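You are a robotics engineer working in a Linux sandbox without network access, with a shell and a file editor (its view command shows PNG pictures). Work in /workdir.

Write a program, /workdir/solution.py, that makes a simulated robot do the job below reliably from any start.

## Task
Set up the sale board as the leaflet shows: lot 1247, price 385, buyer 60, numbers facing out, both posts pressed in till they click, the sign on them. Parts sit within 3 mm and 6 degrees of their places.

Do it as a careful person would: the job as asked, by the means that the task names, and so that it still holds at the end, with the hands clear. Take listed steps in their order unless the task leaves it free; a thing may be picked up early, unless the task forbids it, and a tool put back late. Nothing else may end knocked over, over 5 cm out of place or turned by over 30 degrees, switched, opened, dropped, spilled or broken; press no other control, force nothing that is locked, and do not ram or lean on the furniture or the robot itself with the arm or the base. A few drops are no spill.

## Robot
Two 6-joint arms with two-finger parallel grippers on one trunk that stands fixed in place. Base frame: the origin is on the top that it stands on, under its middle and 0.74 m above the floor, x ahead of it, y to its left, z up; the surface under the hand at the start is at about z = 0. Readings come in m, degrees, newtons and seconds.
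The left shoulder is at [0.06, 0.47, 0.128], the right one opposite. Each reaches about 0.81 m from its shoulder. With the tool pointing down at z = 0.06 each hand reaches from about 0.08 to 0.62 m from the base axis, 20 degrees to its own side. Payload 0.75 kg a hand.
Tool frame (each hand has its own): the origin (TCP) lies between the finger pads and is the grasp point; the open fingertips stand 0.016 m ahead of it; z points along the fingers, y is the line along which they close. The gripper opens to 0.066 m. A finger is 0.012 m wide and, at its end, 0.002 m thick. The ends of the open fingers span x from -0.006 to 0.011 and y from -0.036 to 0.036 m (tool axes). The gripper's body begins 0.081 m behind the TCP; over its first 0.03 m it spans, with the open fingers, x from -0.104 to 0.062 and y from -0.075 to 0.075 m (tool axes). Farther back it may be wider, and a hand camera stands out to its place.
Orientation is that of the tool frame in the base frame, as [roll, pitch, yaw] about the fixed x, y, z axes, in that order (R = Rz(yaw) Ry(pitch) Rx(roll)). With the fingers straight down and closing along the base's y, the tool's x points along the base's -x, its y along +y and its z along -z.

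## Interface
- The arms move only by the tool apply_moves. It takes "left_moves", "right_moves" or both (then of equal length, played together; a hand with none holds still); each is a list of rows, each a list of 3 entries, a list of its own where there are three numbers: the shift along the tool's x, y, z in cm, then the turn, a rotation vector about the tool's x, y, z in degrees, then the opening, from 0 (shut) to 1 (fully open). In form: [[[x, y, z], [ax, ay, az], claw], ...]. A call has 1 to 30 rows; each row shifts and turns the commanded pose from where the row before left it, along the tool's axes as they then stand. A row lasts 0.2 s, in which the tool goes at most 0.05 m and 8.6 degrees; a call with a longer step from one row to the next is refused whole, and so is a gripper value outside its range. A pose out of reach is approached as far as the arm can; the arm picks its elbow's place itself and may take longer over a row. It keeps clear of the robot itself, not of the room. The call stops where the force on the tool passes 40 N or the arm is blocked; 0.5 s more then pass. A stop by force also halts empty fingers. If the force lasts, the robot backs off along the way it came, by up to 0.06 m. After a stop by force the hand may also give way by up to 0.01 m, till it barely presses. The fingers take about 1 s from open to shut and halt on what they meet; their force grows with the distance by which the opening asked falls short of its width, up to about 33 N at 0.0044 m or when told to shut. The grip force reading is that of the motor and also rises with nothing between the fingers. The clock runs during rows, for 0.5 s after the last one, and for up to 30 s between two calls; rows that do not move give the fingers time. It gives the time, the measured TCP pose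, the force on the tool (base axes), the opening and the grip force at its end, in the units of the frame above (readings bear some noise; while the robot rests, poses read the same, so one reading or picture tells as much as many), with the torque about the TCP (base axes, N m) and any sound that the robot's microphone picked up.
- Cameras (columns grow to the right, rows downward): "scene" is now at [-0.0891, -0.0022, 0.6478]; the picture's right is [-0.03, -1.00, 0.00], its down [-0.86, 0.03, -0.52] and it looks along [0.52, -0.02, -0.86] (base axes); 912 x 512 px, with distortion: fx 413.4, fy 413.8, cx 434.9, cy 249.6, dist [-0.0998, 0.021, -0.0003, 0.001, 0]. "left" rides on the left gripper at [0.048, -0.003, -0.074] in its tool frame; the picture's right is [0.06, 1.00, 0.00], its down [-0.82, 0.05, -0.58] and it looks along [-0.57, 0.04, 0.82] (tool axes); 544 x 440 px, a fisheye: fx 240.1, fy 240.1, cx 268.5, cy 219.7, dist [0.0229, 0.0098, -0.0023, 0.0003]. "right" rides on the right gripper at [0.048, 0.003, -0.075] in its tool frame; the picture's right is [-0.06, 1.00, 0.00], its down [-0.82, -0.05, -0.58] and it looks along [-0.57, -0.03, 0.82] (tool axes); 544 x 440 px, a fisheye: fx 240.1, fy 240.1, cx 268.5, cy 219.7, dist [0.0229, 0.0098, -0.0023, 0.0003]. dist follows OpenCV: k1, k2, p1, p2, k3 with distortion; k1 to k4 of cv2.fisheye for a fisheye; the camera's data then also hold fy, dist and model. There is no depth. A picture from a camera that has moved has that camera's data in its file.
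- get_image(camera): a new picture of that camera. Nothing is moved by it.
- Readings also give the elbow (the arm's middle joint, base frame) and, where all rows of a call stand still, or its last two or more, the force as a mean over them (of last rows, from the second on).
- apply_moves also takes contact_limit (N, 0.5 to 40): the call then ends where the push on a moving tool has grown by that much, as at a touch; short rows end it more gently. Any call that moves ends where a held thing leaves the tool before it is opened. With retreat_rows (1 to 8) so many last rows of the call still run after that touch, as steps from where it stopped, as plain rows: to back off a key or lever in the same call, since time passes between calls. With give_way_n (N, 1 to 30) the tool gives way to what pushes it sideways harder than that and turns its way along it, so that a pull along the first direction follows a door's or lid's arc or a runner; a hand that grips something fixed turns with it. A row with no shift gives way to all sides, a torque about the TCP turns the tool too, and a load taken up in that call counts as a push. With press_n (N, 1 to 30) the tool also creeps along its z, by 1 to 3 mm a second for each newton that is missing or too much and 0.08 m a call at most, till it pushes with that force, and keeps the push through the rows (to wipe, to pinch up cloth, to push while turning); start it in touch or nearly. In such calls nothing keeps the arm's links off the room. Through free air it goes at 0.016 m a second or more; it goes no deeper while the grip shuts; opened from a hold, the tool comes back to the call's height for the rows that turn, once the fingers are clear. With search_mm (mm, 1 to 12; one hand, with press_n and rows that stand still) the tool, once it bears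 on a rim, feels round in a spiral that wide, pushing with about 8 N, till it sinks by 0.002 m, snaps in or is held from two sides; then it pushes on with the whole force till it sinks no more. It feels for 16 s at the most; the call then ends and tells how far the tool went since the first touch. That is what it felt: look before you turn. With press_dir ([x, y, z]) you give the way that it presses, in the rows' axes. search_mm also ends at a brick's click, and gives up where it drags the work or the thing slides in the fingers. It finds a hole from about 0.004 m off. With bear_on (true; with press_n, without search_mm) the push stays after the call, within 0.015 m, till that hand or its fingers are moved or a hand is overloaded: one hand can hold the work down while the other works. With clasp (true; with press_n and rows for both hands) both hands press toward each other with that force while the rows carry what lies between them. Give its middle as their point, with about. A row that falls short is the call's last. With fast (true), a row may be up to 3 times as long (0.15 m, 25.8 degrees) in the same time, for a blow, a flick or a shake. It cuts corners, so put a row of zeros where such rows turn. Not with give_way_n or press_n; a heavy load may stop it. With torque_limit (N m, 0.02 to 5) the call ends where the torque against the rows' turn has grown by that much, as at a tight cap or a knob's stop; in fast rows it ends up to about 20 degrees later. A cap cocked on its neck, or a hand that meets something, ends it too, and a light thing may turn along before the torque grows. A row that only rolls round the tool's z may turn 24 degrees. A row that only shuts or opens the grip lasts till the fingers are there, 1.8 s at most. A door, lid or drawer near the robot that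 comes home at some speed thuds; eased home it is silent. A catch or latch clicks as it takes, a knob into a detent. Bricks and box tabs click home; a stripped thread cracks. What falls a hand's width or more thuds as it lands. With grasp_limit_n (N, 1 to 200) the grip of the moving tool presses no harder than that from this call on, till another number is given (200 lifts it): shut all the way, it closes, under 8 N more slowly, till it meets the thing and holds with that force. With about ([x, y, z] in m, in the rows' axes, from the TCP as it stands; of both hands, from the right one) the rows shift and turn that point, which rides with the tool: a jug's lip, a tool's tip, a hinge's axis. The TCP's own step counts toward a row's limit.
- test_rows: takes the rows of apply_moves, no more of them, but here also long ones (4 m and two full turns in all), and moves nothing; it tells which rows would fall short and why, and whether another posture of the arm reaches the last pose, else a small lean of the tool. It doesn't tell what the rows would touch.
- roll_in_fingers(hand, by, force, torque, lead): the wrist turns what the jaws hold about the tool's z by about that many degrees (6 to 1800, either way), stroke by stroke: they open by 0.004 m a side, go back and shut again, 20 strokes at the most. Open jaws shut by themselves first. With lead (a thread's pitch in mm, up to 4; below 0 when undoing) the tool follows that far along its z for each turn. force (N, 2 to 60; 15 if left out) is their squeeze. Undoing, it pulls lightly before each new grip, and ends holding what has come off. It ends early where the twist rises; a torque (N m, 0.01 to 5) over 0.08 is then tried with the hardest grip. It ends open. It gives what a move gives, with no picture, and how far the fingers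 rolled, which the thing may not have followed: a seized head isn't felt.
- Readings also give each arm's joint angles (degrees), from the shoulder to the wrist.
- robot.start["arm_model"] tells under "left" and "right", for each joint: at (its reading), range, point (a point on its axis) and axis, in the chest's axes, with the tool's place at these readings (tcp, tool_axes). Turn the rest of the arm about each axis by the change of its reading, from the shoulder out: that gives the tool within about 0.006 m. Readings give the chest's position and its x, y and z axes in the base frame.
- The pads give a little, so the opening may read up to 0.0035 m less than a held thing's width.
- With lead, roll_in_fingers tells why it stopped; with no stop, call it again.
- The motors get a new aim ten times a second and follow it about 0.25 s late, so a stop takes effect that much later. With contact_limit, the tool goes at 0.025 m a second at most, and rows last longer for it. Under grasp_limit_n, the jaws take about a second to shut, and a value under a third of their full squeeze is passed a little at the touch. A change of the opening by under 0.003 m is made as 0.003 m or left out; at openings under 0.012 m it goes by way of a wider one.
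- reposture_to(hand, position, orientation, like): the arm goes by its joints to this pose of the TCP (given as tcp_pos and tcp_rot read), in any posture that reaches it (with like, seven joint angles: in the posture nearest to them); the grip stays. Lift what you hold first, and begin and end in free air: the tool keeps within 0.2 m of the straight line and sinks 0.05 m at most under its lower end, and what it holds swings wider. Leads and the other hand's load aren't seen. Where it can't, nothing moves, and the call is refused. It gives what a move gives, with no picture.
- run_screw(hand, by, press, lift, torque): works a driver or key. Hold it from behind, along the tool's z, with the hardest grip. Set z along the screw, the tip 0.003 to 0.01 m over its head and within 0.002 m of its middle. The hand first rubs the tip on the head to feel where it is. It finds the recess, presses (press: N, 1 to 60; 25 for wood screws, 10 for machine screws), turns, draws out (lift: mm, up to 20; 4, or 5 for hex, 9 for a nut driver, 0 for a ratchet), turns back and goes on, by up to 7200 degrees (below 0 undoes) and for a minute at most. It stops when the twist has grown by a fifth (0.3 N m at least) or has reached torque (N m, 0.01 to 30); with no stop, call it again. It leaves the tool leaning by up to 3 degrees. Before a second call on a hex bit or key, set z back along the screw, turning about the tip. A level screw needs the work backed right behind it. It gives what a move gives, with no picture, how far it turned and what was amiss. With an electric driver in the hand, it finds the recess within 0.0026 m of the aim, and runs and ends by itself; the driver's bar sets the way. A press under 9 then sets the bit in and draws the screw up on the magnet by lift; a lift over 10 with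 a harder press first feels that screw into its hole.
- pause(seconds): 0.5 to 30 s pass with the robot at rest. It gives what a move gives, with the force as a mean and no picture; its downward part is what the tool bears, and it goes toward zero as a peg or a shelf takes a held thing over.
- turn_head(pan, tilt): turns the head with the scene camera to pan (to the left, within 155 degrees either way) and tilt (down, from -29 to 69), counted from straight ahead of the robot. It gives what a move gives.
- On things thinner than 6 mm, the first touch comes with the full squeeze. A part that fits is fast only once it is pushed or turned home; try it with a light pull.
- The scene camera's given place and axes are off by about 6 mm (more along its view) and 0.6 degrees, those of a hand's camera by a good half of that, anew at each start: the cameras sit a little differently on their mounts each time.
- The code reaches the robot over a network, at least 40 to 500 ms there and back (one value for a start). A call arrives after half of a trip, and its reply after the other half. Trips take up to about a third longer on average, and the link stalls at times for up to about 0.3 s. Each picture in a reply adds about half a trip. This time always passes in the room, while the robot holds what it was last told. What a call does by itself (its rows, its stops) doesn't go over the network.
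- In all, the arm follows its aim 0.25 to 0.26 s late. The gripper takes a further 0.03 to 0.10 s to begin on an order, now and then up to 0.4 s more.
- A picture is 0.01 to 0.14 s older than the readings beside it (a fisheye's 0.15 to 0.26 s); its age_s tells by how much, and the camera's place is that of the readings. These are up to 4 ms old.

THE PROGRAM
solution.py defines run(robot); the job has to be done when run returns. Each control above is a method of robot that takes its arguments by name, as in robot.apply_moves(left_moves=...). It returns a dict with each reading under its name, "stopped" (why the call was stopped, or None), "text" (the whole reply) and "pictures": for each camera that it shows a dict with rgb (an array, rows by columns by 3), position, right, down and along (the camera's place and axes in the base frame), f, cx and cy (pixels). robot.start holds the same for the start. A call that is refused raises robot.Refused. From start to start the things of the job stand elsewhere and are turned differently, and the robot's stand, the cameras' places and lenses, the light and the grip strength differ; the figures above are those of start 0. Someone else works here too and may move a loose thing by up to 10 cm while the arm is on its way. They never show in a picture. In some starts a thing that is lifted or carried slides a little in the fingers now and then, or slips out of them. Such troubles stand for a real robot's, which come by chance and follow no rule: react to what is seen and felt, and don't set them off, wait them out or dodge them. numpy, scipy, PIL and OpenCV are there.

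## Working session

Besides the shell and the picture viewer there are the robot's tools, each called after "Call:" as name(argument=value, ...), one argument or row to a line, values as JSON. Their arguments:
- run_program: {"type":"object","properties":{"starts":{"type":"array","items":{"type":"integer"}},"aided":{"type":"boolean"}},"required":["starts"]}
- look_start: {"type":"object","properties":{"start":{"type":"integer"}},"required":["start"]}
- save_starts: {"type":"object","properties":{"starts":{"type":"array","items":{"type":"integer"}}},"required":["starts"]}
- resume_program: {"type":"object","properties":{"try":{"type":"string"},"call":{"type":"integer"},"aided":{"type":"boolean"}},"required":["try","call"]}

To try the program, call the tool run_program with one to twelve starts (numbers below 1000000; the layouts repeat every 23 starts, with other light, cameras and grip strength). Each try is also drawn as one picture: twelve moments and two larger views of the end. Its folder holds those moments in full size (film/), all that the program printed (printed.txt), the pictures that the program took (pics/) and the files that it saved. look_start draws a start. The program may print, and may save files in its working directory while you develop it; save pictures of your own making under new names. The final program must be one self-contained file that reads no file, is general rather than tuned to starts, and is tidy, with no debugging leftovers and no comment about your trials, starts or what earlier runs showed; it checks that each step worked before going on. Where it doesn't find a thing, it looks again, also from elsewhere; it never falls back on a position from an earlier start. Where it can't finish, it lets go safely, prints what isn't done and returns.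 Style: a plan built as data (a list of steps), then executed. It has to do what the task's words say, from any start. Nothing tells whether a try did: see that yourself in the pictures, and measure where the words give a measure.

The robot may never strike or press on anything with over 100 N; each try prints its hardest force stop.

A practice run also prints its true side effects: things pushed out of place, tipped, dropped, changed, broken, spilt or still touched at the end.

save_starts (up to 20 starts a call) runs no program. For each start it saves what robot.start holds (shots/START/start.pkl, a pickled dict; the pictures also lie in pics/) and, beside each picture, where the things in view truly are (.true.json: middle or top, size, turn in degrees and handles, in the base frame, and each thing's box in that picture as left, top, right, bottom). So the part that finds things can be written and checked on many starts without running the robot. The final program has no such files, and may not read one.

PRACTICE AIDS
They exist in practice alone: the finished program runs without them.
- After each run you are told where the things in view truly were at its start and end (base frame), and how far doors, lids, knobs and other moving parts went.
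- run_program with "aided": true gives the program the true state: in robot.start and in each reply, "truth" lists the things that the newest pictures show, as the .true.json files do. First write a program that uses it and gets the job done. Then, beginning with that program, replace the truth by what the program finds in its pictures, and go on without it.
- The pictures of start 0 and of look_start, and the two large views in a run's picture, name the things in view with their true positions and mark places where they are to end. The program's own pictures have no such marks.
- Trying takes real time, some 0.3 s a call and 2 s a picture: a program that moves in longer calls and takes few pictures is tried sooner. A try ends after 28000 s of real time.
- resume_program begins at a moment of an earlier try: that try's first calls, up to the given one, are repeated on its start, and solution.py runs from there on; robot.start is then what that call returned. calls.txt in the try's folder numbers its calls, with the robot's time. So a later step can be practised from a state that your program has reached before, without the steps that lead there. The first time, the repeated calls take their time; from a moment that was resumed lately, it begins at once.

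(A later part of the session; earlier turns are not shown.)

```bash
cd /workdir; sed -n 1,32p src/30_view.py; cat src/35_digits.py | cut -c1-140; cat src/40_belief.py
```

```text
# ---------------------------------------------------------------- pictures

# Where a pixel may show each paint, by the logarithms of red and of blue over green, and by its green.
HUES = dict(mat=lambda r, b, g: (r < -.13) & (b < .03) & (g > 30),
            wood=lambda r, b, g: (b < -.2) & (r > .03 - .25 * b),
            white=lambda r, b, g: (abs(r + .03) < .11) & (abs(b + .055) < .125) & (g > 70),
            yellow=lambda r, b, g: (b < -.24) & (r > -.08) & (r < .07 - .22 * b),
            blue=lambda r, b, g: (r < -.15) & (b > .08),
            red=lambda r, b, g: (r > .3) & (b > -.25),
            brass=lambda r, b, g: (r > .05) & (b < -.45),
            pine=lambda r, b, g: (r > 0) & (r < .34) & (b < -.15) & (b > -.8),
            robot=lambda r, b, g: (g < 70) & (abs(r) < .3) & (abs(b) < .3))
RANDOM = np.random.default_rng(0)
EASED = 1 * MM

Marks = namedtuple('Marks', 'points pixels normals tints shades doubts shares')
Fit = namedtuple('Fit', 'pose u information count edges fill')


def tint_change(one, other):
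    """The least change of tint between two paints, or none if it is too slight to tell."""
    changes = (unit(np.linspace(*one, 20))[:, None] - unit(np.linspace(*other, 20))).reshape(-1, 3)
    return changes[norm(changes).argmin()] * (norm(changes).min() > .04)


TINT_CHANGES = np.array([[tint_change(one, other) for other in PALETTE] for one in PALETTE])


class View:
    """A picture with its lens, its colours balanced on the green mat. `eye` is its camera's pose."""

    def __init__(self, camera, picture, balances, mat=None):
# ---------------------------------------------------------------- reading the blocks

# The printed digits as bitmaps of 22 rows by 16 columns.
FONT = {'0': '07e01ff03ff83ffc7c3c7c3e781e781e781ef81ef81ef81e781e781e781e781e783e7c3c3ffc1ff80ff003c0',
        '1': '03c007e01fe03fe07be073e043e003e003e003e003e003e003e003e003e003e003e003e07fff7fff7fff0000',
        '2': '07e01ff83ffc3e3e7c1e781e001e001e003c007c00f801f003e007c00f801e003c007c007ffe7ffe7ffe0000',
        '3': '0fe01ff83ffc7c7c783e701e001e003c003c03f803f003f8007c003e001e001ef01ef81e7c3e7ffc3ff80fe0',
        '4': '007800fc00fc01fc03fc03bc073c0e3c0e3c1c3c183c383c703c703cf87effffffff007c003c003c003c0018',
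        '5': '3ff87ffc7ff8780078007800780078007ff07ff87ffc783e003e001e001e001e001e703e7c7c7ff83ff00fe0',
        '6': '07f01ff81ffc3ffe7c3e7c0078007800fbf8fffcfffefc3ef81ef81ff81f781f7c1e7c3e3ffe1ffc0ff803e0',
        '7': '3ff87ffe7ffe3ffe003c003c0078007800f001e001e003c003c007c0078007800f800f000f000f000f000600',
        '8': '0fe01ff83ffc7c3e783e781e781e7c3e3e7c1ff81ff83ffc7c3e781ef81ef81ff81f781e7c3e3ffc1ff807e0',
        '9': '07e01ff83ffc7c7c783e781ef81ef81e781e781e7c3e3ffe3ffe0f9e001e001e001e783c7c7c3ff81ff00fc0'}
GLYPHS = {digit: np.pad(np.unpackbits(np.frombuffer(bytes.fromhex(bits), np.uint8)).reshape(22, 16), 4).astype(float)
          for digit, bits in FONT.items()}
DIGITS = dict(white='1247', yellow='3589', blue='06')
# The four ways in which a block fills the same space, and its two printed faces, each with the size of a bitmap's cell.
TURNOVERS = np.array([np.eye(4), turn(2, np.pi)] + [shift(z=56 * MM) @ turn(axis, np.pi) for axis in (0, 1)])
PRINTS = ((shift(0, -.2 * MM, 56 * MM), .61 * MM), (shift(0, -9 * MM, 34.7 * MM) @ turn(0, 90 * DEG), 1.5 * MM))


def read_print(view, paint, T, face, cell, others):
    """How finely a face of the block at T is resolved, and for each digit its log odds against a blank face."""
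    origin, P = view.eye[:3, 3], T @ face
    rows, columns = np.indices((30, 24))
    local = apply(face, np.c_[columns.ravel() - 11.5, 14.5 - rows.ravel(), np.zeros(rows.size)] * cell)
    spots, axes = apply(T, local), view.project(apply(P, np.array([[0, 0, 0], [cell, 0, 0], [0, -cell, 0]])))
    if unit(origin - P[:3, 3]) @ P[:3, 2] < .15 or not view.holds(axes).all():
        return 0, 0
    pixels, pitch = view.project(spots), (axes[1:] - axes[0]).T
    haze = np.linalg.inv(pitch.T @ pitch) * 1.2 ** 2 + .4 ** 2 * np.eye(2)
    blur = np.sqrt(np.diag(haze))
    border = abs(face[:3, :2]) @ (1.3 * blur * cell + .5 * MM) - abs(face[:3, 2])
    usable = (abs(local - BLOCKS[paint].middle) < (BLOCKS[paint].high - BLOCKS[paint].middle - border)).all(1)
    usable &= view.holds(pixels)
    hidden = others.cast(origin, unit(spots - origin))[0] < norm(spots - origin) - 2 * MM
    usable &= cv2.dilate(hidden.reshape(30, 24).astype(np.uint8), np.ones((5, 5))).ravel() == 0
    if usable.mean() < .3 or view.hues[(list(PAINTS).index(paint), *view.cells(pixels[usable]))].mean() < .15:
        return 0, 0

    red = view.colours(pixels[None, usable])[0, :, 0]
    ink = red / (.6 * np.percentile(red, 95) + 60) if paint == 'blue' else -red / np.percentile(red, 85)
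    shading = np.linalg.qr(np.c_[np.ones(rows.size), rows.ravel(), columns.ravel()][usable])[0]
    ink = ink - shading @ (shading.T @ ink)
    offsets = np.moveaxis(np.indices((17, 17))[::-1] - 8, 0, -1)
    slides = np.array(list(itertools.product(*np.outer(.5 * blur + .8 * MM / cell, [-1, -.5, 0, .5, 1]))))
    kernels = [np.exp(-.5 * ((offsets - s) @ np.linalg.inv(haze) * (offsets - s)).sum(-1)) for s in slides]
    glyphs = np.dstack([GLYPHS[digit] for digit in DIGITS[paint]])
    models = np.array([cv2.filter2D(glyphs, -1, k / k.sum(), borderType=0).reshape(rows.size, -1)[usable].T
                       for k in kernels])
    models -= models @ shading @ shading.T
    gains = np.clip(models @ ink / ((models ** 2).sum(-1) + 1e-9), .35, 1.1)
    misfits = ((ink - gains[..., None] * models) ** 2).mean(-1).min(0)
    detail = usable.sum() / (2 * np.pi * np.sqrt(np.linalg.det(haze)) + 12)
    return detail, detail / 2 * np.log((ink.var() + .04 ** 2) / (misfits + .04 ** 2))
# ---------------------------------------------------------------- what is where

SHAPES = dict(board=BOARD, leaflet=LEAFLET, sign=SIGN, holder=HOLDER, post=POST, **BLOCKS)
STOCK = dict(board=1, leaflet=1, sign=1, holder=1, post=2, **{paint: len(DIGITS[paint]) for paint in DIGITS})
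LIGHT = ('sign', 'post', *DIGITS)
# The seats that a thing offers to each kind of thing.
SEATS = dict(holder=dict(post=[shift(x * MM, 0, 4 * MM) for x in (-28, 28)]),
             board=dict(post=[shift(x * MM, y * MM, (z - POST_DEPTH) * MM) for x, y, z in HOLES],
                        sign=[shift(0, HOLES[0][1] * MM, (HOLES[0][2] - POST_DEPTH + POST_SHOULDER) * MM)],
                        **{paint: [shift(x * MM, y * MM, (z - POCKET_DEPTH) * MM) for x, y, z in row]
                           for paint, row in POCKETS.items()}))


def spread(x, y, z, about_x, about_y, about_z):
    return np.array([x * MM, y * MM, z * MM, about_x * DEG, about_y * DEG, about_z * DEG])


def on_table(millimetres, degrees):
    return spread(millimetres, millimetres, .2, .15, .15, degrees)


SCENE_ERROR, MOUNT_ERROR = spread(5, 5, 9, .6, .6, .6), spread(2.5, 2.5, 5, .4, .4, .4)
JOINT_ERROR = np.array([.8, .8, .8, 2.5, 2.5, 2.5]) * DEG
SAG_ERROR = np.array([.01, .15, .2, 1.2, 1.2, .01]) * DEG
SLACK = np.array([.08, .08, .1, .22, .22, .22]) * DEG


def weight_moments(hand, q):
    """The moments (N m) of the arm's own weight about its joints."""
    _, shoulder, elbow, roll, pitch, _, _ = links(hand, q)
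    masses = [(.8, shoulder @ pose(.7 * ELBOW)), (.8, elbow @ shift(z=.15)), (.9, pitch @ shift(z=.09))]
    moments = np.zeros(q.shape)
    for joint, frame, axis, first in ((1, shoulder, 1, 0), (2, elbow, 1, 1), (3, roll, 2, 2), (4, pitch, 1, 2)):
        lever = sum(mass * (at - frame)[..., :3, 3] for mass, at in masses[first:])
        moments[..., joint] = (np.cross(lever, -9.8 * UP) * frame[..., :3, axis]).sum(-1)
    return moments


def tool_reading(reply, hand):
    return pose(reply[hand + '_tcp_pos'], Rotation.from_euler('xyz', reply[hand + '_tcp_rot'], True).as_matrix())


def convincing(kind, fit, more=0):
    """Whether a fit is good enough; very plain edges make up for an odd colour, unless more is asked."""
    if fit is None:
        return False
    least_edges, least_fill = dict(leaflet=(.45, .5), post=(.5, .45), sign=(.55, .25)).get(kind, (.55, .5))
    painted = fit.fill > (least_fill / 3 if fit.edges > .8 and not more else least_fill)
    return painted and fit.edges > least_edges + more and fit.u @ fit.u < 40


def find_on_mat(view, kind, rests, known):
    """The best fit of a thing to pixels that no known body explains: its pose laid flat, and as fitted."""
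    shape, solids, fits = SHAPES[kind], Solids(known), []
    size = norm(shape.high - shape.low)
    for rest in rests:
        for T in likely_poses(view, shape, rest, known):
            root = carry(inv(T) @ pose(apply(T, shape.middle)[0])) * spread(
                2 + 15 * size, 2 + 15 * size, 3, .7, .7, 2 + .5 / size)
            fit = fit_shape(view, shape, T, known, root, tries=1)
            if convincing(kind, fit, .1) and fit.count >= 18 and solids.distance(
                    apply(fit.pose, shape.centres)).min() > 3 * MM:
                fits.append((fit.edges + .3 * fit.fill, fit, rest))
    if not fits:
        return None
    _, fit, rest = max(fits, key=lambda entry: entry[0])
    flat = fit.pose @ inv(rest)
    return shift(*flat[:2, 3]) @ turn(2, np.arctan2(flat[1, 0], flat[0, 0])) @ rest, fit.pose


class Thing:
    """A thing, posed relative to its parent: the table (None), a hand or another thing.
    It is upset once it may lie anyhow, and snug while it is sure to sit in a seat of its parent."""

    def __init__(self, kind, row):
        self.kind, self.shape, self.row = kind, SHAPES[kind], row
        self.name = kind + ' block' * (kind in DIGITS)
        self.parent, self.relative, self.prints = None, np.eye(4), {}
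        self.found = self.upset = self.snug = False
        self.mishaps = 0

    @property
    def known(self):
        return self.found and (not isinstance(self.parent, Thing) or self.parent.known)

    def odds(self):
        """The log odds of each of a block's digits (columns) in each of its turnovers (rows)."""
        odds = np.zeros((len(TURNOVERS), len(DIGITS[self.kind]))) - [[0], [0], [3], [3]]
        for (turnover, _), (_, read) in self.prints.items():
            odds[turnover] += read
        return odds


class Belief:
    """A Kalman filter. Its state has rows of six: the scene camera's error; for each arm the errors of its
    camera's mount, of its joints' zeros, of their sag and of their slack; then each thing's error."""

    ARM_ROWS = dict(left=1, right=5)

    def __init__(self, start):
        kinds = [kind for kind, count in STOCK.items() for _ in range(count)]
        self.stock = [Thing(kind, 9 + n) for n, kind in enumerate(kinds)]
        self.board, self.leaflet, _, holder, *posts = self.stock[:6]
        self.balances, self.mat, self.looks = {}, None, dict.fromkeys(HANDS, 0)
        self.angles, self.openings, self.mounts = {}, {}, {}
        errors = np.concatenate([SCENE_ERROR] + 2 * [MOUNT_ERROR, JOINT_ERROR, SAG_ERROR, SLACK])
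        self.x, self.P = np.zeros((9 + len(kinds), 6)), np.diag(np.pad(errors, (0, 6 * len(kinds))) ** 2)
        self.read(start)
        for hand in HANDS:
            self.mounts[hand] = inv(tool_reading(start, hand)) @ View(hand, start['pictures'][hand], self.balances).told
        for post, seat in zip(posts, SEATS['holder']['post']):
            self.set(post, holder, seat, spread(.7, .7, .5, 1, 1, .1))
            post.snug = True

    @property
    def things(self):
        return [thing for thing in self.stock if thing.known]

    @property
    def held(self):
        return next((thing for thing in self.things if thing.parent in HANDS), None)

    def read(self, reply):
        """Takes in the arms' readings; the slack of an arm that has moved is known less well."""
        for hand in HANDS:
            angles = inverse(hand, tool_reading(reply, hand))
            kept = np.exp(-norm(angles - self.angles.get(hand, angles)) / .6)
            row = self.ARM_ROWS[hand] + 3
            span = slice(6 * row, 6 * row + 6)
            self.x[row] *= kept
            self.P[span] *= kept
            self.P[:, span] *= kept
            self.P[span, span] += (1 - kept ** 2) * np.diag(SLACK ** 2)
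            self.angles[hand], self.openings[hand] = angles, reply[hand + '_gripper_width']

    def joint_error(self, hand, q, x=None):
        x, row = self.x if x is None else x, self.ARM_ROWS[hand]
        return x[..., row + 1, :] + x[..., row + 2, :] * weight_moments(hand, q) + x[..., row + 3, :]

    def joints(self, hand, x=None):
        return self.angles[hand] + self.joint_error(hand, self.angles[hand], x)

    def where(self, what, x=None):
        """The true pose of a thing, of a hand's tool or of the table (None)."""
        x = self.x if x is None else x
        if what is None:
            return np.eye(4)
        if what in HANDS:
            return forward(what, self.joints(what, x))
        return self.where(what.parent, x) @ what.relative @ twist(x[..., what.row, :])

    def eye(self, view, x):
        if view.camera in HANDS:
            return self.where(view.camera, x) @ self.mounts[view.camera] @ twist(x[..., self.ARM_ROWS[view.camera], :])
        return view.told @ twist(x[..., 0, :])

    def all(self, kind):
        return [thing for thing in self.things if thing.kind == kind]

    def bodies(self, without=()):
        """Every thing and the robot, without the given things and arms."""
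        bodies = [(thing.shape, self.where(thing)) for thing in self.things if thing not in without]
        for hand in set(HANDS) - set(without):
            bodies += arm_bodies(hand, self.joints(hand), self.openings[hand])
        return bodies + [(BODY, np.eye(4))]

    def linearise(self, function):
        """A pose that depends on the state, its derivative and a square root of its covariance."""
        T = function(self.x)
        H = untwist(inv(T) @ function(self.x + 1e-6 * np.eye(self.x.size).reshape(-1, *self.x.shape))).T / 1e-6
        return T, H, np.linalg.cholesky(H @ self.P @ H.T + np.diag(spread(.05, .05, .05, .02, .02, .02) ** 2))

    def absorb(self, H, root, u, information):
        gain = np.linalg.solve(root, H @ self.P).T
        self.x += (gain @ u).reshape(-1, 6)
        self.P -= gain @ (np.eye(6) - np.linalg.inv(np.eye(6) + information)) @ gain.T
        for thing in self.stock:
            thing.relative = thing.relative @ twist(self.x[thing.row])
        self.x[9:] = 0

    def loosen(self, thing, amount, frame=None):
        """Adds doubt to a thing's pose, along and about the axes of a frame (else the base's, at its middle)."""
        T, span = self.where(thing), slice(6 * thing.row, 6 * thing.row + 6)
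        root = carry(inv(T) @ (pose(apply(T, thing.shape.middle)[0]) if frame is None else frame)) * amount
        self.P[span, span] += root @ root.T

    def set(self, thing, parent, relative, amount):
        """Gives a thing a pose that owes nothing to what was known of it."""
        span = slice(6 * thing.row, 6 * thing.row + 6)
        thing.parent, thing.relative, thing.found = parent, relative, True
        self.P[span] = self.P[:, span] = 0
        self.loosen(thing, amount)

    def hand_over(self, thing, parent):
        """Gives a thing another parent and keeps what is known of its pose."""
        thing.relative, H, _ = self.linearise(lambda x: inv(self.where(parent, x)) @ self.where(thing, x))
        thing.parent, thing.snug, F = parent, False, np.eye(self.x.size)
        F[6 * thing.row:6 * thing.row + 6] = H
        self.P = F @ self.P @ F.T

    def insist(self, function, amount):
        """Takes in that a pose which depends on the state is the identity, within an amount."""
        T, H, root = self.linearise(function)
        A = root / amount[:, None]
        self.absorb(H, root, np.linalg.solve(np.eye(6) + A.T @ A, A.T @ (untwist(inv(T)) / amount)), A.T @ A)

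    def fit(self, view, shape, where, others, guess=None):
        """Fits a shape whose pose depends on the state; gives the fit and what it takes to absorb it."""
        view.eye = self.eye(view, self.x)
        T, H, root = self.linearise(lambda x: inv(self.eye(view, x)) @ where(x))
        return fit_shape(view, shape, view.eye @ T, others, root, guess), H, root

    def sight(self, view, thing, guess=None):
        """Like fit, for a thing; the fit is None if the thing is hidden."""
        fit, H, root = self.fit(view, thing.shape, lambda x: self.where(thing, x), self.bodies([thing]), guess)
        thing.fit = fit  #dev
        return fit if fit and fit.count >= 14 else None, H, root

    def track(self, view, thing, guess=None):
        """Whether a thing shows at its place; if so, the state is corrected by it."""
        fit, H, root = self.sight(view, thing, guess)
        if convincing(thing.kind, fit):
            self.absorb(H, root, fit.u, fit.information)
        return convincing(thing.kind, fit)

    def follow(self, view, thing):
        """Like track, but the thing may have slid or been nudged. One that has plainly left its place is lost."""
        fit, H, root = self.sight(view, thing)
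        if fit is None:
            return False
        if not thing.snug and (not convincing(thing.kind, fit) or fit.edges < .8 and fit.count > 40):
            covariance = self.P.copy()
            if thing.parent in HANDS:
                self.loosen(thing, spread(6, .5, 9, 1, 15, 1), self.where(thing.parent) @ pose(PAD))
            else:
                self.loosen(thing, spread(2, 2, 5, 3, 3, 3) if thing.parent else on_table(7, .6 / norm(thing.shape.high)))
            wider = self.sight(view, thing)
            note('miss', view.camera, thing.kind, thing.row, [f and (f.count, round(f.edges, 2), round(f.fill, 2), round(f.u @ f.u)) for f in (fit, wider[0])]) if not convincing(thing.kind, fit) or merit(wider[0]) > merit(fit) + .1 else 0  #dev
            if convincing(thing.kind, wider[0]) and merit(wider[0]) > merit(fit) + .1 * convincing(thing.kind, fit):
                fit, H, root = wider
            else:
                self.P = covariance
        thing.fit = fit  #dev
        if convincing(thing.kind, fit):
            self.absorb(H, root, fit.u, fit.information)
            return True
        gone = fit.fill < .25 and fit.count > 20 or fit.count > 50 and thing.parent is None
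        if gone and fit.edges < .45 and thing.parent not in HANDS and thing is not self.leaflet:
            self.lose(thing)
        return False

    def lose(self, thing):
        note('lost', thing.kind, thing.row)  #dev
        thing.parent, thing.prints, thing.upset = None, {}, thing.kind in LIGHT
        thing.found = thing.snug = False

    def discover(self, view, thing):
        """Seeks a missing thing on the mat; one that was upset also lying down, and in the vacant seats."""
        view.eye = self.eye(view, self.x)
        rests = resting_poses(thing.shape)[::2] if thing.upset else [np.eye(4)]
        if found := find_on_mat(view, thing.kind, rests, self.bodies()):
            self.set(thing, None, found[0], on_table(25, 15))
            self.track(view, thing, found[1])
            note('found', view.camera, thing.kind, thing.row, found[0][:3, 3], found[0][2, :3], round(thing.fit.edges, 2), round(thing.fit.fill, 2)) if thing.fit else 0  #dev
            return True
        for parent in self.things if thing.upset else ():
            for seat in SEATS.get(parent.kind, {}).get(thing.kind, ()):
                if not any(other.parent is parent and norm((other.relative - seat)[:3, 3]) < .01 for other in self.things):
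                    self.set(thing, parent, seat, spread(.7, .7, 2, 1, 1, 1))
                    if self.track(view, thing):
                        return True
                    thing.parent, thing.found = None, False
        return False

    def observe(self, view):
        """Follows the known things, seeks the missing ones and reads the blocks; gives the things seen."""
        if view.camera in HANDS:
            self.angles[view.camera] = inverse(view.camera, view.told @ inv(self.mounts[view.camera]))
            self.looks[view.camera] += 1
            if self.looks[view.camera] <= 2:
                self.learn_fingers(view)
        followed = [thing for thing in self.stock if thing is not self.leaflet or view.camera == 'scene']
        seen, absent = [thing for thing in followed if thing.known and self.follow(view, thing)], set()
        for thing in self.stock:
            if thing.found or thing.kind in absent:
                continue
            if self.discover(view, thing):
                seen.append(thing)
            else:
                absent.add(thing.kind)
        for thing in seen:
            if thing.kind in DIGITS and not thing.snug:
                self.read_block(view, thing)
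        return seen

    def read_block(self, view, block):
        """Reads a block's faces where this picture shows them more finely than those before."""
        view.eye, T, others = self.eye(view, self.x), self.where(block), Solids(self.bodies([block]))
        for key in np.ndindex(len(TURNOVERS), len(PRINTS)):
            detail, read = read_print(view, block.kind, T @ TURNOVERS[key[0]], *PRINTS[key[1]], others)
            if detail > .95 * block.prints.get(key, (0, 0))[0]:
                block.prints[key] = detail, read

    def identify(self, paint, digit):
        """The block that bears a digit, its turnover, the log odds of this and the block next most likely."""
        blocks, column = self.all(paint), DIGITS[paint].index(digit)
        odds, cases = [block.odds() for block in blocks], {}
        for columns in itertools.permutations(range(len(DIGITS[paint])), len(blocks)):
            total = sum(table[:, k].max() for table, k in zip(odds, columns))
            found = {(None, 0): total}
            if column in columns:
                n = columns.index(column)
                found = {(blocks[n], k): total + v - odds[n][:, column].max() for k, v in enumerate(odds[n][:, column])}
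            cases.update({case: max(value, cases.get(case, -np.inf)) for case, value in found.items()})
        ranked = sorted(cases, key=cases.get, reverse=True) + [(None, 0)]
        return *ranked[0], cases[ranked[0]] - cases[ranked[1]], ranked[1][0]

    def learn_fingers(self, view):
        """Corrects the camera's mount by the outlines of its hand's fingertips."""
        hand = view.camera
        for side in (-1, 1):
            slide = shift(y=side * self.openings[hand] / 2)
            rest = Shape([(corners, 'robot') for corners in FINGERS[side].corners[1:]])
            others = self.bodies([hand]) + [(rest, self.where(hand) @ slide)]
            fit, H, root = self.fit(view, FINGERTIPS[side], lambda x: self.where(hand, x) @ slide, others)
            if fit and fit.edges > .6:
                self.absorb(H, root, fit.u, fit.information / 2)

    def learn_mat(self, view):
        """The mat's rectangle, from the green pixels that hang together with its middle."""
        green = cv2.morphologyEx(view.hues[MAT].astype(np.uint8), cv2.MORPH_OPEN, np.ones((5, 5), np.uint8))
        _, labels, stats, _ = cv2.connectedComponentsWithStats(green)
        large = stats[:, cv2.CC_STAT_AREA] > .1 * stats[1:, cv2.CC_STAT_AREA].max()
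        spots = view.on_level(view.rays(np.argwhere(large[labels] & (labels > 0))[::5, ::-1]), 0)
        (x0, y0, _), (x1, y1, _) = np.percentile(spots, (.1, 99.9), 0) / MM
        self.mat = view.mat = box(x0, x1, y0, y1, 0, 0)[::2]
```

```bash
cd /workdir; cat src/60_paths.py src/65_planner.py src/70_arms.py
```

```text
# ---------------------------------------------------------------- paths

DOWN = turn(1, np.pi)
PARKED = {hand: inverse(hand, pose(SHOULDER[hand] + (.19, 0, .18)) @ DOWN) for hand in HANDS}
ARM_POINTS = [(1, np.array([.2 * UP, .3 * UP, ELBOW])), (2, np.outer(np.linspace(.05, .3, 6), UP))]
ARM_RADIUS, TRAVEL_ROOM = 52 * MM, 20 * MM
EFFORT = np.array([.45, .45, .35, .2, .25, .12])


class Room:
    """All that one arm has to keep clear of, but for the given things; what the hand holds goes with it."""

    def __init__(self, belief, hand, without=(), extra=()):
        held = [thing for thing in belief.things if thing.parent == hand]
        (_, right, _), (far, left, _) = belief.mat.min(0) / MM, belief.mat.max(0) / MM
        walls = Shape([(box(-500, 1000, -1000, 1000, -100, 0), 'mat'), (box(far, far + 200, -900, 900, 0, 900), 'mat'),
                       (box(-400, far, right - 200, right, 0, 900), 'mat'),
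                       (box(200, far, left + 80, left + 300, 0, 280), 'mat')])
        self.hand = hand
        self.solids = Solids(belief.bodies([hand, *held, *without]) + [(walls, np.eye(4)), *extra])
        self.load = np.vstack([np.zeros((0, 3))] + [apply(thing.relative, thing.shape.outline) for thing in held])

    def clearance(self, q, opening, loaded=True):
        """The least room that the arm has at each of the joint angles q."""
        frames, load = links(self.hand, np.atleast_2d(q)), self.load[:len(self.load) * loaded]
        points = np.vstack([GRIPPER, load])
        points = points + np.multiply.outer(opening / 2, np.outer(np.pad(GRIPPER_SIDE, (0, len(load))), (0, 1, 0)))
        arm = np.concatenate([apply(frames[k], along) for k, along in ARM_POINTS], 1)
        room = self.solids.distance(apply(frames[-1], points), .04) - np.pad(GRIPPER_ROOM, (0, len(load)))
        return np.minimum(room.min(1), self.solids.distance(arm, .08).min(1) - ARM_RADIUS)

    def route(self, start, goal, opening):
        """The shortest of the roomiest ways over raised and drawn-in postures, as joint angles, or None."""
        ends = np.array([start, goal])
        at_ends, known = self.clearance(ends, opening), {}
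        postures = [[end] + self.ways_out(end) for end in ends]

        def shortfall(a, b):
            key = a.tobytes() + b.tobytes()
            if key not in known:
                q = np.linspace(a, b, 3 + int(norm((b - a) * EFFORT) / .012))
                gone = np.maximum(norm((q[:, None] - ends) * EFFORT) - .03, 0)
                needed = np.minimum((at_ends + .15 * gone).min(1), TRAVEL_ROOM)
                known[key] = ((needed - self.clearance(q, opening)) / np.maximum(needed, 5 * MM)).max()
            return known[key]

        ways = [[start, a, b, goal] for a in postures[0] for b in postures[1]]
        ways += [[start, a, c, d, b, goal] for a in postures[0][1:4] for b in postures[1][1:4]
                 for c in postures[0][-3:] for d in postures[1][-3:]]
        ways = [[q for q, after in zip(way, way[1:] + [None]) if q is not after] for way in ways]
        ways.sort(key=lambda way: norm(np.diff(way, axis=0) * EFFORT).sum() + .02 * len(way))
        for allowed, way in itertools.product((.15, .35, .6), ways):
            if all(shortfall(a, b) < allowed for a, b in zip(way, way[1:])):
                return self.paced(way, opening)
        return None

    def paced(self, way, opening):
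        """A way cut into steps that are the shorter, the less room there is."""
        steps = [way[0]]
        for corner in way[1:]:
            while steps[-1] is not corner:
                left = norm((corner - steps[-1]) * EFFORT)
                ahead = steps[-1] + np.outer([0, min(.03 / (left + 1e-9), 1)], corner - steps[-1])
                room = self.clearance(ahead, opening).min()
                stride = np.interp(room, (.008, .018, .027), (.012, .025, .055))
                steps.append(corner if left < stride else steps[-1] + (corner - steps[-1]) * stride / left)
        return steps[1:]

    def ways_out(self, q):
        T = forward(self.hand, q)
        moved = [shift(z=.03) @ T, T @ shift(z=-.04), shift(z=.07) @ T, shift(z=.12) @ T, shift(z=.19) @ T]
        ways = [inverse(self.hand, T) for T in moved] + [q - np.array([0, lean, 0, 0, 0, 0]) * DEG for lean in (14, 30)]
        ways += [np.r_[q[0], np.array(posture) * DEG, q[5]] for posture in ((-12, 85, 0, 100), (-38, 112, 0, 100))]
        return list(np.clip(ways, np.minimum(JOINT_LOW[self.hand], q), np.maximum(JOINT_HIGH[self.hand], q)))


def stations(belief, hands, spots, normals, close, lowest=.12):
    """Hands and joint angles, the best first, from which a camera sees spots that face along the normals.
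    A spot counts by its normal's length, in full when it is seen as large as from straight ahead at `close`."""
    ranked = []
    for hand in hands:
        near = spots[RANDOM.integers(len(spots), size=12000)] * (1, 1, 0)
        places = near + RANDOM.uniform((-1, -1, 0), (1, 1, 1), near.shape) * (close, close, .33 - lowest) + lowest * UP
        leans = twist(RANDOM.normal(size=(len(near), 6)) * (0, 0, 0, .4, .4, 0))
        q = inverse(hand, pose(places) @ leans @ turn(2, RANDOM.uniform(-np.pi, np.pi, len(near))) @ DOWN)
        q = q[(leeway(hand, q) > 5 * DEG) & (abs(q[:, 3]) < 60 * DEG)]
        eyes = forward(hand, q) @ belief.mounts[hand]
        seen, toward = unit(apply(inv(eyes), spots)), eyes[:, None, :3, 3] - spots
        merits = np.clip((unit(toward) * normals).sum(-1) * close / norm(toward), 0, norm(normals))
        merits *= (seen[..., 1] < -.17) & (seen[..., 2] > .68)
        merits /= 1 + .3 * norm((q - belief.joints(hand)) * EFFORT)[:, None]
        room, order = Room(belief, hand), np.argsort(-merits.sum(1))[:150]
        for k in order[room.clearance(q[order], FULL_OPENING) > 24 * MM][:40] if len(q) else ():
            unhidden = room.solids.cast(eyes[k, :3, 3], -unit(toward[k]))[0] > norm(toward[k]) - 3 * MM
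            ranked.append((merits[k] @ unhidden, hand, q[k]))
    return [(hand, q) for merit, hand, q in sorted(ranked, key=lambda entry: -entry[0]) if merit > 0]
# ---------------------------------------------------------------- planning

BACK, LIFT = shift(z=-.047), shift(z=.038)
TAKING_ROOM, LEAVING_ROOM = 12 * MM, 9 * MM

# A grip is the tool's pose in a thing's frame, first with open jaws and then shut, for they turn a skew thing square.
Grip = namedtuple('Grip', 'open shut span width cost')
Leg = namedtuple('Leg', 'hand grip site goal cost')
Drag = namedtuple('Drag', 'hand grip path blockers')


def grips_on(shape, anchors, jaws, tilts):
    """The grips that leave the palm clear, of all anchors (pose, cost), jaws and tilts about their closing line.
    Jaws are: their yaw when open and when shut (degrees), the thing's width for each (mm), and a cost."""
    solid, grips = Solids([(shape, np.eye(4))]), []
    for (anchor, extra), (yaw, square, span, width, cost), half, tilt in itertools.product(anchors, jaws, (0, 180), tilts):
        tools = anchor @ turn(2, (np.array([yaw, square]) + half) * DEG) @ turn(1, tilt * DEG) @ DOWN @ pose(-PAD)
        if solid.distance(apply(tools[1], GRIPPER[GRIPPER_SIDE == 0])).min() > 8 * MM:
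            grips.append(Grip(*tools, span * MM, width * MM, cost + extra))
    return grips


def round_jaws(width):
    return [(yaw, yaw, width, width, 0) for yaw in range(0, 180, 15)]


FLAT_JAWS = [(0, 0, 18, 18, 0)]
BLOCK_JAWS = FLAT_JAWS + [(90, 90, 40, 40, 1), (66, 66, 44, 42, 3), (114, 114, 44, 42, 3)] + [
    (side * yaw, 0, span, 18, cost) for yaw, span, cost in ((15, 26, 2), (30, 33, 4)) for side in (-1, 1)]
BLOCK_GRIPS = grips_on(BLOCKS['white'], [(T @ shift(z=.035), 0) for T in TURNOVERS[::2]], BLOCK_JAWS,
                       range(-70, 71, 10))
GRIPS = dict(sign=grips_on(SIGN, [(shift(x * MM, 0, .026), (x / 40) ** 2) for x in range(-60, 61, 20)], FLAT_JAWS,
                           range(-50, 51, 10)),
             post=grips_on(POST, [(shift(z=.066), 0)], round_jaws(14), range(-60, 61, 10)),
             pin=grips_on(POST, [(shift(z=.0845), 0)], round_jaws(8), range(-50, 51, 10)),
             board=grips_on(BOARD, [(shift(-.095, y * MM, (height + 19) * MM), 0) for _, _, _, height, y, _ in STEPS],
                            [(0, 0, 12, 12, 0)], range(-50, 51, 10)),
             **dict.fromkeys(DIGITS, BLOCK_GRIPS))


def stances(tools):
    """The tool at a grip, backed away from it and lifted from it."""
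    return np.array([tools, tools @ BACK, LIFT @ tools])


def awkwardness(hand, tools, allowance=0.):
    """The cost of gripping at tool poses, by their lean and by the joints' leeway; infinite out of reach."""
    lean = np.arccos(np.clip(-tools[..., 2, 2], -1, 1))
    costs = (lean / (30 * DEG)) ** 2 + (tools[..., 2, 1] / .12) ** 2
    worthwhile = (costs < 9) & (norm(tools[..., :3, 3] - HAND_LENGTH * tools[..., :3, 2] - SHOULDER[hand]) < .61)
    spare = np.full(costs.shape, -np.inf)
    spare[worthwhile] = leeway(hand, inverse(hand, stances(tools[worthwhile]))).min(0)
    return np.where(spare > -allowance, costs + np.clip(1 - spare / (5 * DEG), 0, 2) ** 2, np.inf)


def crowding(room, tools, openings):
    """The cost of what stands close to the hand at tool poses; infinite where it would touch."""
    q = inverse(room.hand, stances(tools))
    spare = room.clearance(q.reshape(-1, 6), np.tile(openings, 3), loaded=False).reshape(3, -1).min(0)
    return np.where(spare > .5 * MM, np.clip((8 * MM - spare) / (4 * MM), 0, 9) ** 2, np.inf)


def table_sites(belief, thing, rests, count, keep_clear):
    """Free places on the mat for a thing, most of them where both hands reach."""
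    spots = np.c_[RANDOM.uniform(.08, .56, 12 * count), RANDOM.normal(0, .17, 12 * count), np.zeros(12 * count)]
    sites = pose(spots) @ turn(2, RANDOM.uniform(-np.pi, np.pi, len(spots))) @ RANDOM.choice(rests, len(spots))
    points = apply(sites, thing.shape.outline[::3])
    free = ((points > belief.mat.min(0) + .03) & (points < belief.mat.max(0) - .03))[..., :2].all((1, 2))
    free &= Solids(belief.bodies([thing, *HANDS]) + list(keep_clear)).distance(points).min(1) > .022
    return sites[free][:count]


class Transfer:
    """The ways to take a thing to one of its goal poses, or aside if it has none, with stops at spare sites.

    Its tables run over site, hand and grip. Site 0 is where the thing is; the last grip is the one it is held by.
    """

    def __init__(self, belief, thing, goals, spares):
        self.held = thing.parent in HANDS and (HANDS.index(thing.parent), len(GRIPS[thing.kind]))
        width = belief.openings[thing.parent] if self.held else 0
        self.grips = GRIPS[thing.kind] + [Grip(inv(thing.relative), inv(thing.relative), width, width, 0)]
        opened, shut, self.spans, _, extras = (np.array(column) for column in zip(*self.grips))
        self.sites, self.goals = np.array([belief.where(thing), *goals, *spares]), len(goals)
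        self.tools, self.rooms = self.sites[:, None] @ opened, [Room(belief, hand, [thing]) for hand in HANDS]
        self.costs = np.stack([awkwardness(hand, self.tools, bool(self.held) * DEG) + extras for hand in HANDS], 1)
        self.costs += norm(self.sites[:, :2, 3] - self.sites[0, :2, 3])[:, None, None]
        self.costs += thing.mishaps * RANDOM.random(self.costs.shape[1:]) + thing.mishaps * RANDOM.random((2, 1))
        self.unchecked = np.isfinite(self.costs)
        self.becomes = np.array([abs(opened[:-1] - T).sum((1, 2)).argmin() for T in shut[:-1]] + [len(shut) - 1])
        self.barred = np.tile(np.where(self.becomes == np.arange(len(shut)), 0, np.inf), (len(self.sites), 1, 1))
        self.barred[0] = np.inf
        self.ends = np.arange(len(self.sites)) <= (len(goals) or np.inf)
        self.relay_cost = 3.5 if thing.kind in DIGITS else 7

    def cheapest(self):
        """The cost and the links (site, hand, grip) of the best way, as far as the tables know."""
        onward = np.where(self.ends, 0, np.inf)
        for _ in range(3):
            puts = self.costs + self.barred + onward[:, None, None]
            takes = self.costs + puts.min(0)[:, self.becomes]
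            takes[..., -1] = np.inf
            onward = np.where(self.ends, 0, takes.min((1, 2)) + self.relay_cost)
        hand, grip = self.held or divmod(takes[0].argmin(), len(self.grips))
        cost, links = puts[:, hand, grip].min() if self.held else takes[0, hand, grip], [(0, hand, grip)]
        while np.isfinite(cost):
            site = puts[:, hand, self.becomes[grip]].argmin()
            links.append((site, hand, self.becomes[grip]))
            if self.ends[site]:
                break
            hand, grip = divmod(takes[site].argmin(), len(self.grips))
            links.append((site, hand, grip))
        return cost, links

    def first_leg(self):
        """Checks the best way for room, with the next best grips at its sites, till one stands."""
        for _ in range(200):
            cost, links = self.cheapest()
            doubtful = [link for link in links[bool(self.held):] if self.unchecked[link]]
            if not np.isfinite(cost):
                break
            if not doubtful:
                (_, hand, grip), site = links[0], links[1][0]
                note('plan', round(cost, 1), [(int(s), HANDS[h][0], int(g), round(float(self.costs[s, h, g]), 1)) for s, h, g in links])  #dev
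                return Leg(HANDS[hand], self.grips[grip], self.sites[site], site - 1 if site <= self.goals else None, cost)
            for site, hand, grip in doubtful:
                waiting = np.flatnonzero(self.unchecked[site, hand])
                batch = np.union1d([grip], waiting[np.argsort(self.costs[site, hand, waiting])[:8]])
                batch = batch[self.unchecked[site, hand, batch]]
                if len(batch):
                    openings = self.spans[batch] + (LEAVING_ROOM if site else TAKING_ROOM)
                    self.costs[site, hand, batch] += crowding(self.rooms[hand], self.tools[site, batch], openings)
                    self.unchecked[site, hand, batch] = False
        return None


def plan_leg(belief, thing, goals, rests, keep_clear=()):
    """The first leg of a transfer; more and more spare sites are tried while the best way is awkward."""
    best = None
    for count, good_enough in ((0, 5), (200, 14), (900, 0)):
        spares = table_sites(belief, thing, rests, count, keep_clear) if count else []
        transfer = Transfer(belief, thing, goals, spares)
        leg = transfer.first_leg()
        if leg and (best is None or leg.cost < best.cost):
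            best = leg
        if best and best.cost < good_enough or goals and np.isinf(transfer.costs[1:1 + len(goals)]).all():
            break
    return best


def plan_press(belief, post):
    """The best grip on the pin of a post that stands in its hole, or None."""
    tools, legs = belief.where(post) @ np.array([grip.open for grip in GRIPS['pin']]), []
    for hand in HANDS:
        costs = awkwardness(hand, tools)
        best = np.argsort(costs)[:min(np.isfinite(costs).sum(), 40)]
        if len(best):
            costs[best] += crowding(Room(belief, hand, [post]), tools[best], np.full(len(best), 8 * MM + TAKING_ROOM))
            legs += [Leg(hand, GRIPS['pin'][k], None, None, costs[k]) for k in best if np.isfinite(costs[k])]
    return min(legs, key=lambda leg: leg.cost + post.mishaps * RANDOM.random(), default=None)


def remoteness(boards, spots):
    """How far spots on the board lie outside the hands' easy reach, for each of the board's poses."""
    spots = apply(boards, spots)
    reach = np.min([norm((spots - SHOULDER[hand])[..., :2]) for hand in HANDS], 0)
    return ((np.maximum(reach - .53, 0) ** 2 + np.maximum(.19 - spots[..., 0], 0) ** 2) / .03 ** 2).sum(-1)


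def plan_drag(belief, board, spots, movable):
    """The best pull on one of the board's labels to bring spots on it within reach, or None if none helps.
    The board trails the hand as on a pivot. Its blockers are the movable things that must go first."""
    start, centre, gyration = belief.where(board), np.array([0, .026, 0]), .15
    loose = [thing for thing in belief.things if thing is not board and thing.parent is None]
    outlines = [apply(belief.where(thing), thing.shape.outline) for thing in loose] + [np.vstack(BODY.corners)]
    tolls = np.array([4 if thing in movable else np.inf for thing in loose] + [np.inf])
    opened, room, choices = np.array([grip.open for grip in GRIPS['board']]), {}, []
    pivots = apply(opened, PAD)[:, 0] * (1, 1, 0)
    for hand in HANDS:
        room[hand] = awkwardness(hand, start @ opened)
        reached = np.isfinite(room[hand])
        if reached.any():
            room[hand][reached] += crowding(Room(belief, hand), start @ opened[reached], np.full(reached.sum(), .026))

    def gaps(T):
        return np.array([norm(np.maximum(abs(apply(inv(T), points)) - BOARD.high, 0)[:, :2]).min() for points in outlines])

    for pivot, heading in itertools.product(np.unique(pivots.round(4), axis=0), np.arange(0, 360, 10) * DEG):
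        path, step, blocked = [start], np.array([np.cos(heading), np.sin(heading), 0]) * .01, np.zeros(len(tolls), bool)
        while len(path) < 25 and np.isfinite(tolls[blocked].sum()):
            lever = path[-1][:3, :3] @ (pivot - centre)
            swing = np.cross(lever, step)[2] / (gyration ** 2 + lever @ lever)
            path.append(pose(step) @ path[-1] @ pose(pivot) @ turn(2, swing) @ pose(-pivot))
            blocked = blocked | (gaps(path[-1]) < np.minimum(.012 + .0008 * len(path), gaps(start) - MM))
            choices.append((remoteness(path[-1], spots) + tolls[blocked].sum() + .15 * len(path), list(path), pivot, blocked))
    drags = []
    for cost, path, pivot, blocked in sorted(choices, key=lambda choice: choice[0])[:200]:
        for hand in HANDS:
            efforts = room[hand] + awkwardness(hand, np.array(path)[::-3, None] @ opened).max(0)
            efforts[norm(pivots - pivot) > MM] = np.inf
            if cost + efforts.min() / 2 < np.inf and remoteness(path[-1], spots) < remoteness(start, spots) - 2:
                blockers = [thing for thing, there in zip(loose, blocked) if there]
                drags.append((cost + efforts.min() / 2, Drag(hand, GRIPS['board'][efforts.argmin()], path, blockers)))
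    return min(drags, key=lambda entry: entry[0])[1] if drags else None
# ---------------------------------------------------------------- moving

STIFFNESS = np.array([60, 255, 225, 90, 150, 10])
FAST, BRISK, SLOW = .045, .015, .006


class Arms:
    """Moves the hands through true poses, making up for the joints' errors and for their friction."""

    def __init__(self, robot, belief):
        self.robot, self.belief, self.reply = robot, belief, robot.start
        self.orders = {hand: None for hand in HANDS}
        self.claws = {hand: 1. for hand in HANDS}
        self.trims = {hand: np.zeros((2, 6)) for hand in HANDS}
        self.rising = {hand: np.zeros(6, bool) for hand in HANDS}
        self.unsure, self.sounds = set(HANDS), ''

    def take_in(self, reply):
        self.reply, self.sounds = reply, self.sounds + str(reply.get('heard', ''))
        self.belief.read(reply)
        held = self.belief.held
        if held and self.belief.openings[held.parent] < 5 * MM:
            self.belief.lose(held)
            raise Trouble(f'the {held.name} has slipped from the fingers')

    def lag(self, hand, q, rising):
        """By how much each joint comes to rest beyond its order, after it has risen or fallen."""
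        weight = weight_moments(hand, q)[1]
        usual = np.where(rising, [-.12, .04 * weight, 0, -.22, -.22, -.22], [.12, .24 * weight, .7, .22, .22, .22])
        return usual * DEG + self.trims[hand][rising.astype(int), np.arange(6)]

    def settle(self, hand):
        """In free air: makes the order known again after a call that changed it."""
        if hand in self.unsure:
            q = self.belief.angles[hand]
            T = forward(hand, q - self.lag(hand, q, np.ones(6, bool)) / 2 - self.lag(hand, q, np.zeros(6, bool)) / 2)
            self.orders[hand] = T
            with contextlib.suppress(self.robot.Refused):
                reply = self.robot.reposture_to(
                    hand=hand, position=T[:3, 3].tolist(), like=self.reply[hand + '_joint angles'],
                    orientation=Rotation.from_matrix(T[:3, :3]).as_euler('xyz', True).tolist())
                self.unsure.discard(hand)
                self.take_in(reply)

    def rows(self, hand, orders):
        rows, T = [], self.orders[hand]
        for target in orders:
            step = untwist(inv(T) @ target)
            step = np.r_[np.round(step[:3] * 100, 2), np.round(step[3:] / DEG, 1)] + 0.
            T = T @ twist(step * np.repeat([.01, DEG], 3))
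            rows.append(([step[:3].tolist(), step[3:].tolist(), self.claws[hand]], T))
        return rows

    def send(self, hand, orders, **options):
        """Plays the orders; gives the last reply. A stop or a pose out of reach ends them early."""
        rows = self.rows(hand, orders)
        for first in range(0, len(rows), 30):
            moves, reached = zip(*rows[first:first + 30])
            reply = self.robot.apply_moves(**{hand + '_moves': list(moves)}, **options)
            cut_short = reply['stopped'] or 'press_n' in options or any('out of reach' in key for key in reply)
            self.orders[hand] = tool_reading(reply, hand) if cut_short else reached[-1]
            if cut_short:
                self.unsure.add(hand)
            self.take_in(reply)
            if cut_short:
                break
        return self.reply

    def orders_for(self, hand, way, stride, push=np.zeros(3)):
        """The orders that lead through true joint angles; where a joint turns back, its play is taken up first."""
        here, order, rising = self.belief.angles[hand], inverse(hand, self.orders[hand]), self.rising[hand].copy()
        play = np.sort([self.lag(hand, here, np.full(6, up)) for up in (False, True)], 0) + [[-.25 * DEG], [.25 * DEG]]
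        orders, lag = [], np.clip(here - order, *play)
        for q in way:
            there = q - self.belief.joint_error(hand, q - self.belief.joint_error(hand, q))
            moving = abs(there - here) > .06 * DEG
            rising = np.where(moving, there > here, rising)
            taken_up = np.where(moving, self.lag(hand, here, rising), lag)
            stops = [here - lag - .8 * (taken_up - lag)] if abs(taken_up - lag).max() > .5 * DEG else []
            lag = np.where(moving, self.lag(hand, there, rising), lag)
            strain = jacobian(hand, q)[:3].T @ push / STIFFNESS
            for stop, longest in zip(stops + [there - lag + strain], [FAST] * len(stops) + [stride]):
                probe = forward(hand, np.linspace(order, stop, 9))
                steps = untwist(inv(probe[:-1]) @ probe[1:]) * 8
                count = np.ceil(max(norm(steps[:, :3]).max() / longest, norm(steps[:, 3:]).max() / (8 * DEG), 1))
                orders += list(forward(hand, np.linspace(order, stop, int(count) + 1)[1:]))
                order = stop
            here = there
        return orders, rising

    def follow(self, hand, way, stride, free=True, push=np.zeros(3), **options):
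        """Goes through true joint angles and rests. In free air it learns how the joints lag."""
        orders, rising = self.orders_for(hand, way, stride, push)
        before = self.belief.angles[hand]
        reply = self.send(hand, orders + orders[-1:], **options)
        q, self.rising[hand] = self.belief.angles[hand], rising
        if free and reply['stopped']:
            raise Trouble(f'the {hand} hand was stopped: {reply["stopped"]}')
        if free and hand not in self.unsure and stride < FAST:
            miss = q - inverse(hand, self.orders[hand]) - self.lag(hand, q, rising)
            moved = np.where(rising, q - before, before - q) > .3 * DEG
            self.trims[hand][rising.astype(int), np.arange(6)] += .25 * moved * np.clip(miss, -DEG, DEG)
        return reply

    def line(self, hand, T, stride=SLOW, **options):
        """Takes the tool straight to a true pose."""
        start = self.belief.where(hand)
        step = untwist(inv(start) @ T)
        shares = np.linspace(0, 1, 2 + int(norm(step[:3]) / max(stride, .012)))[1:]
        return self.follow(hand, inverse(hand, start @ twist(np.outer(shares, step))), stride, **options)

    def open_to(self, hand, opening):
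        self.claws[hand] = round(min(opening / FULL_OPENING, 1.), 3)
        return self.send(hand, [self.orders[hand]])

    def feel_in(self, hand):
        """With a held thing bearing on a rim: feels round for the hole."""
        down = -self.belief.where(hand)[2, :3]
        self.send(hand, 2 * [self.orders[hand]], press_n=7, search_mm=4, press_dir=down.round(3).tolist())

    def travel(self, hand, q, opening=None, short=0.):
        """Takes a free way to true joint angles, or till that far short of them.
        An empty hand opens or shuts to `opening` on the way."""
        self.settle(hand)
        widest = max(self.belief.openings[hand], opening or 0)
        way = Room(self.belief, hand).route(self.belief.joints(hand), q, widest)
        if way is None:
            raise Trouble(f'there is no free way for the {hand} hand')
        if opening is not None:
            self.claws[hand] = round(min(opening / FULL_OPENING, 1.), 3)
        tools = forward(hand, np.array(way))
        gaps = norm(tools[:, :3, 3] - tools[-1, :3, 3])
        if (gaps >= short).any():
            self.follow(hand, way[:1 + np.flatnonzero(gaps >= short)[-1]], FAST)

    def park(self, hand):
        if norm((self.belief.joints(hand) - PARKED[hand]) * EFFORT) > .02:
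            self.travel(hand, PARKED[hand])

    def draw_in(self, hand):
        """Parks a hand before anything is known of the table: first up and in, then round."""
        self.settle(hand)
        q = self.belief.joints(hand)
        upright = np.array([0, -5, 80, 0, 105, 0]) * DEG
        self.follow(hand, [np.r_[q[0], upright[1:]], upright, PARKED[hand]], FAST)
```

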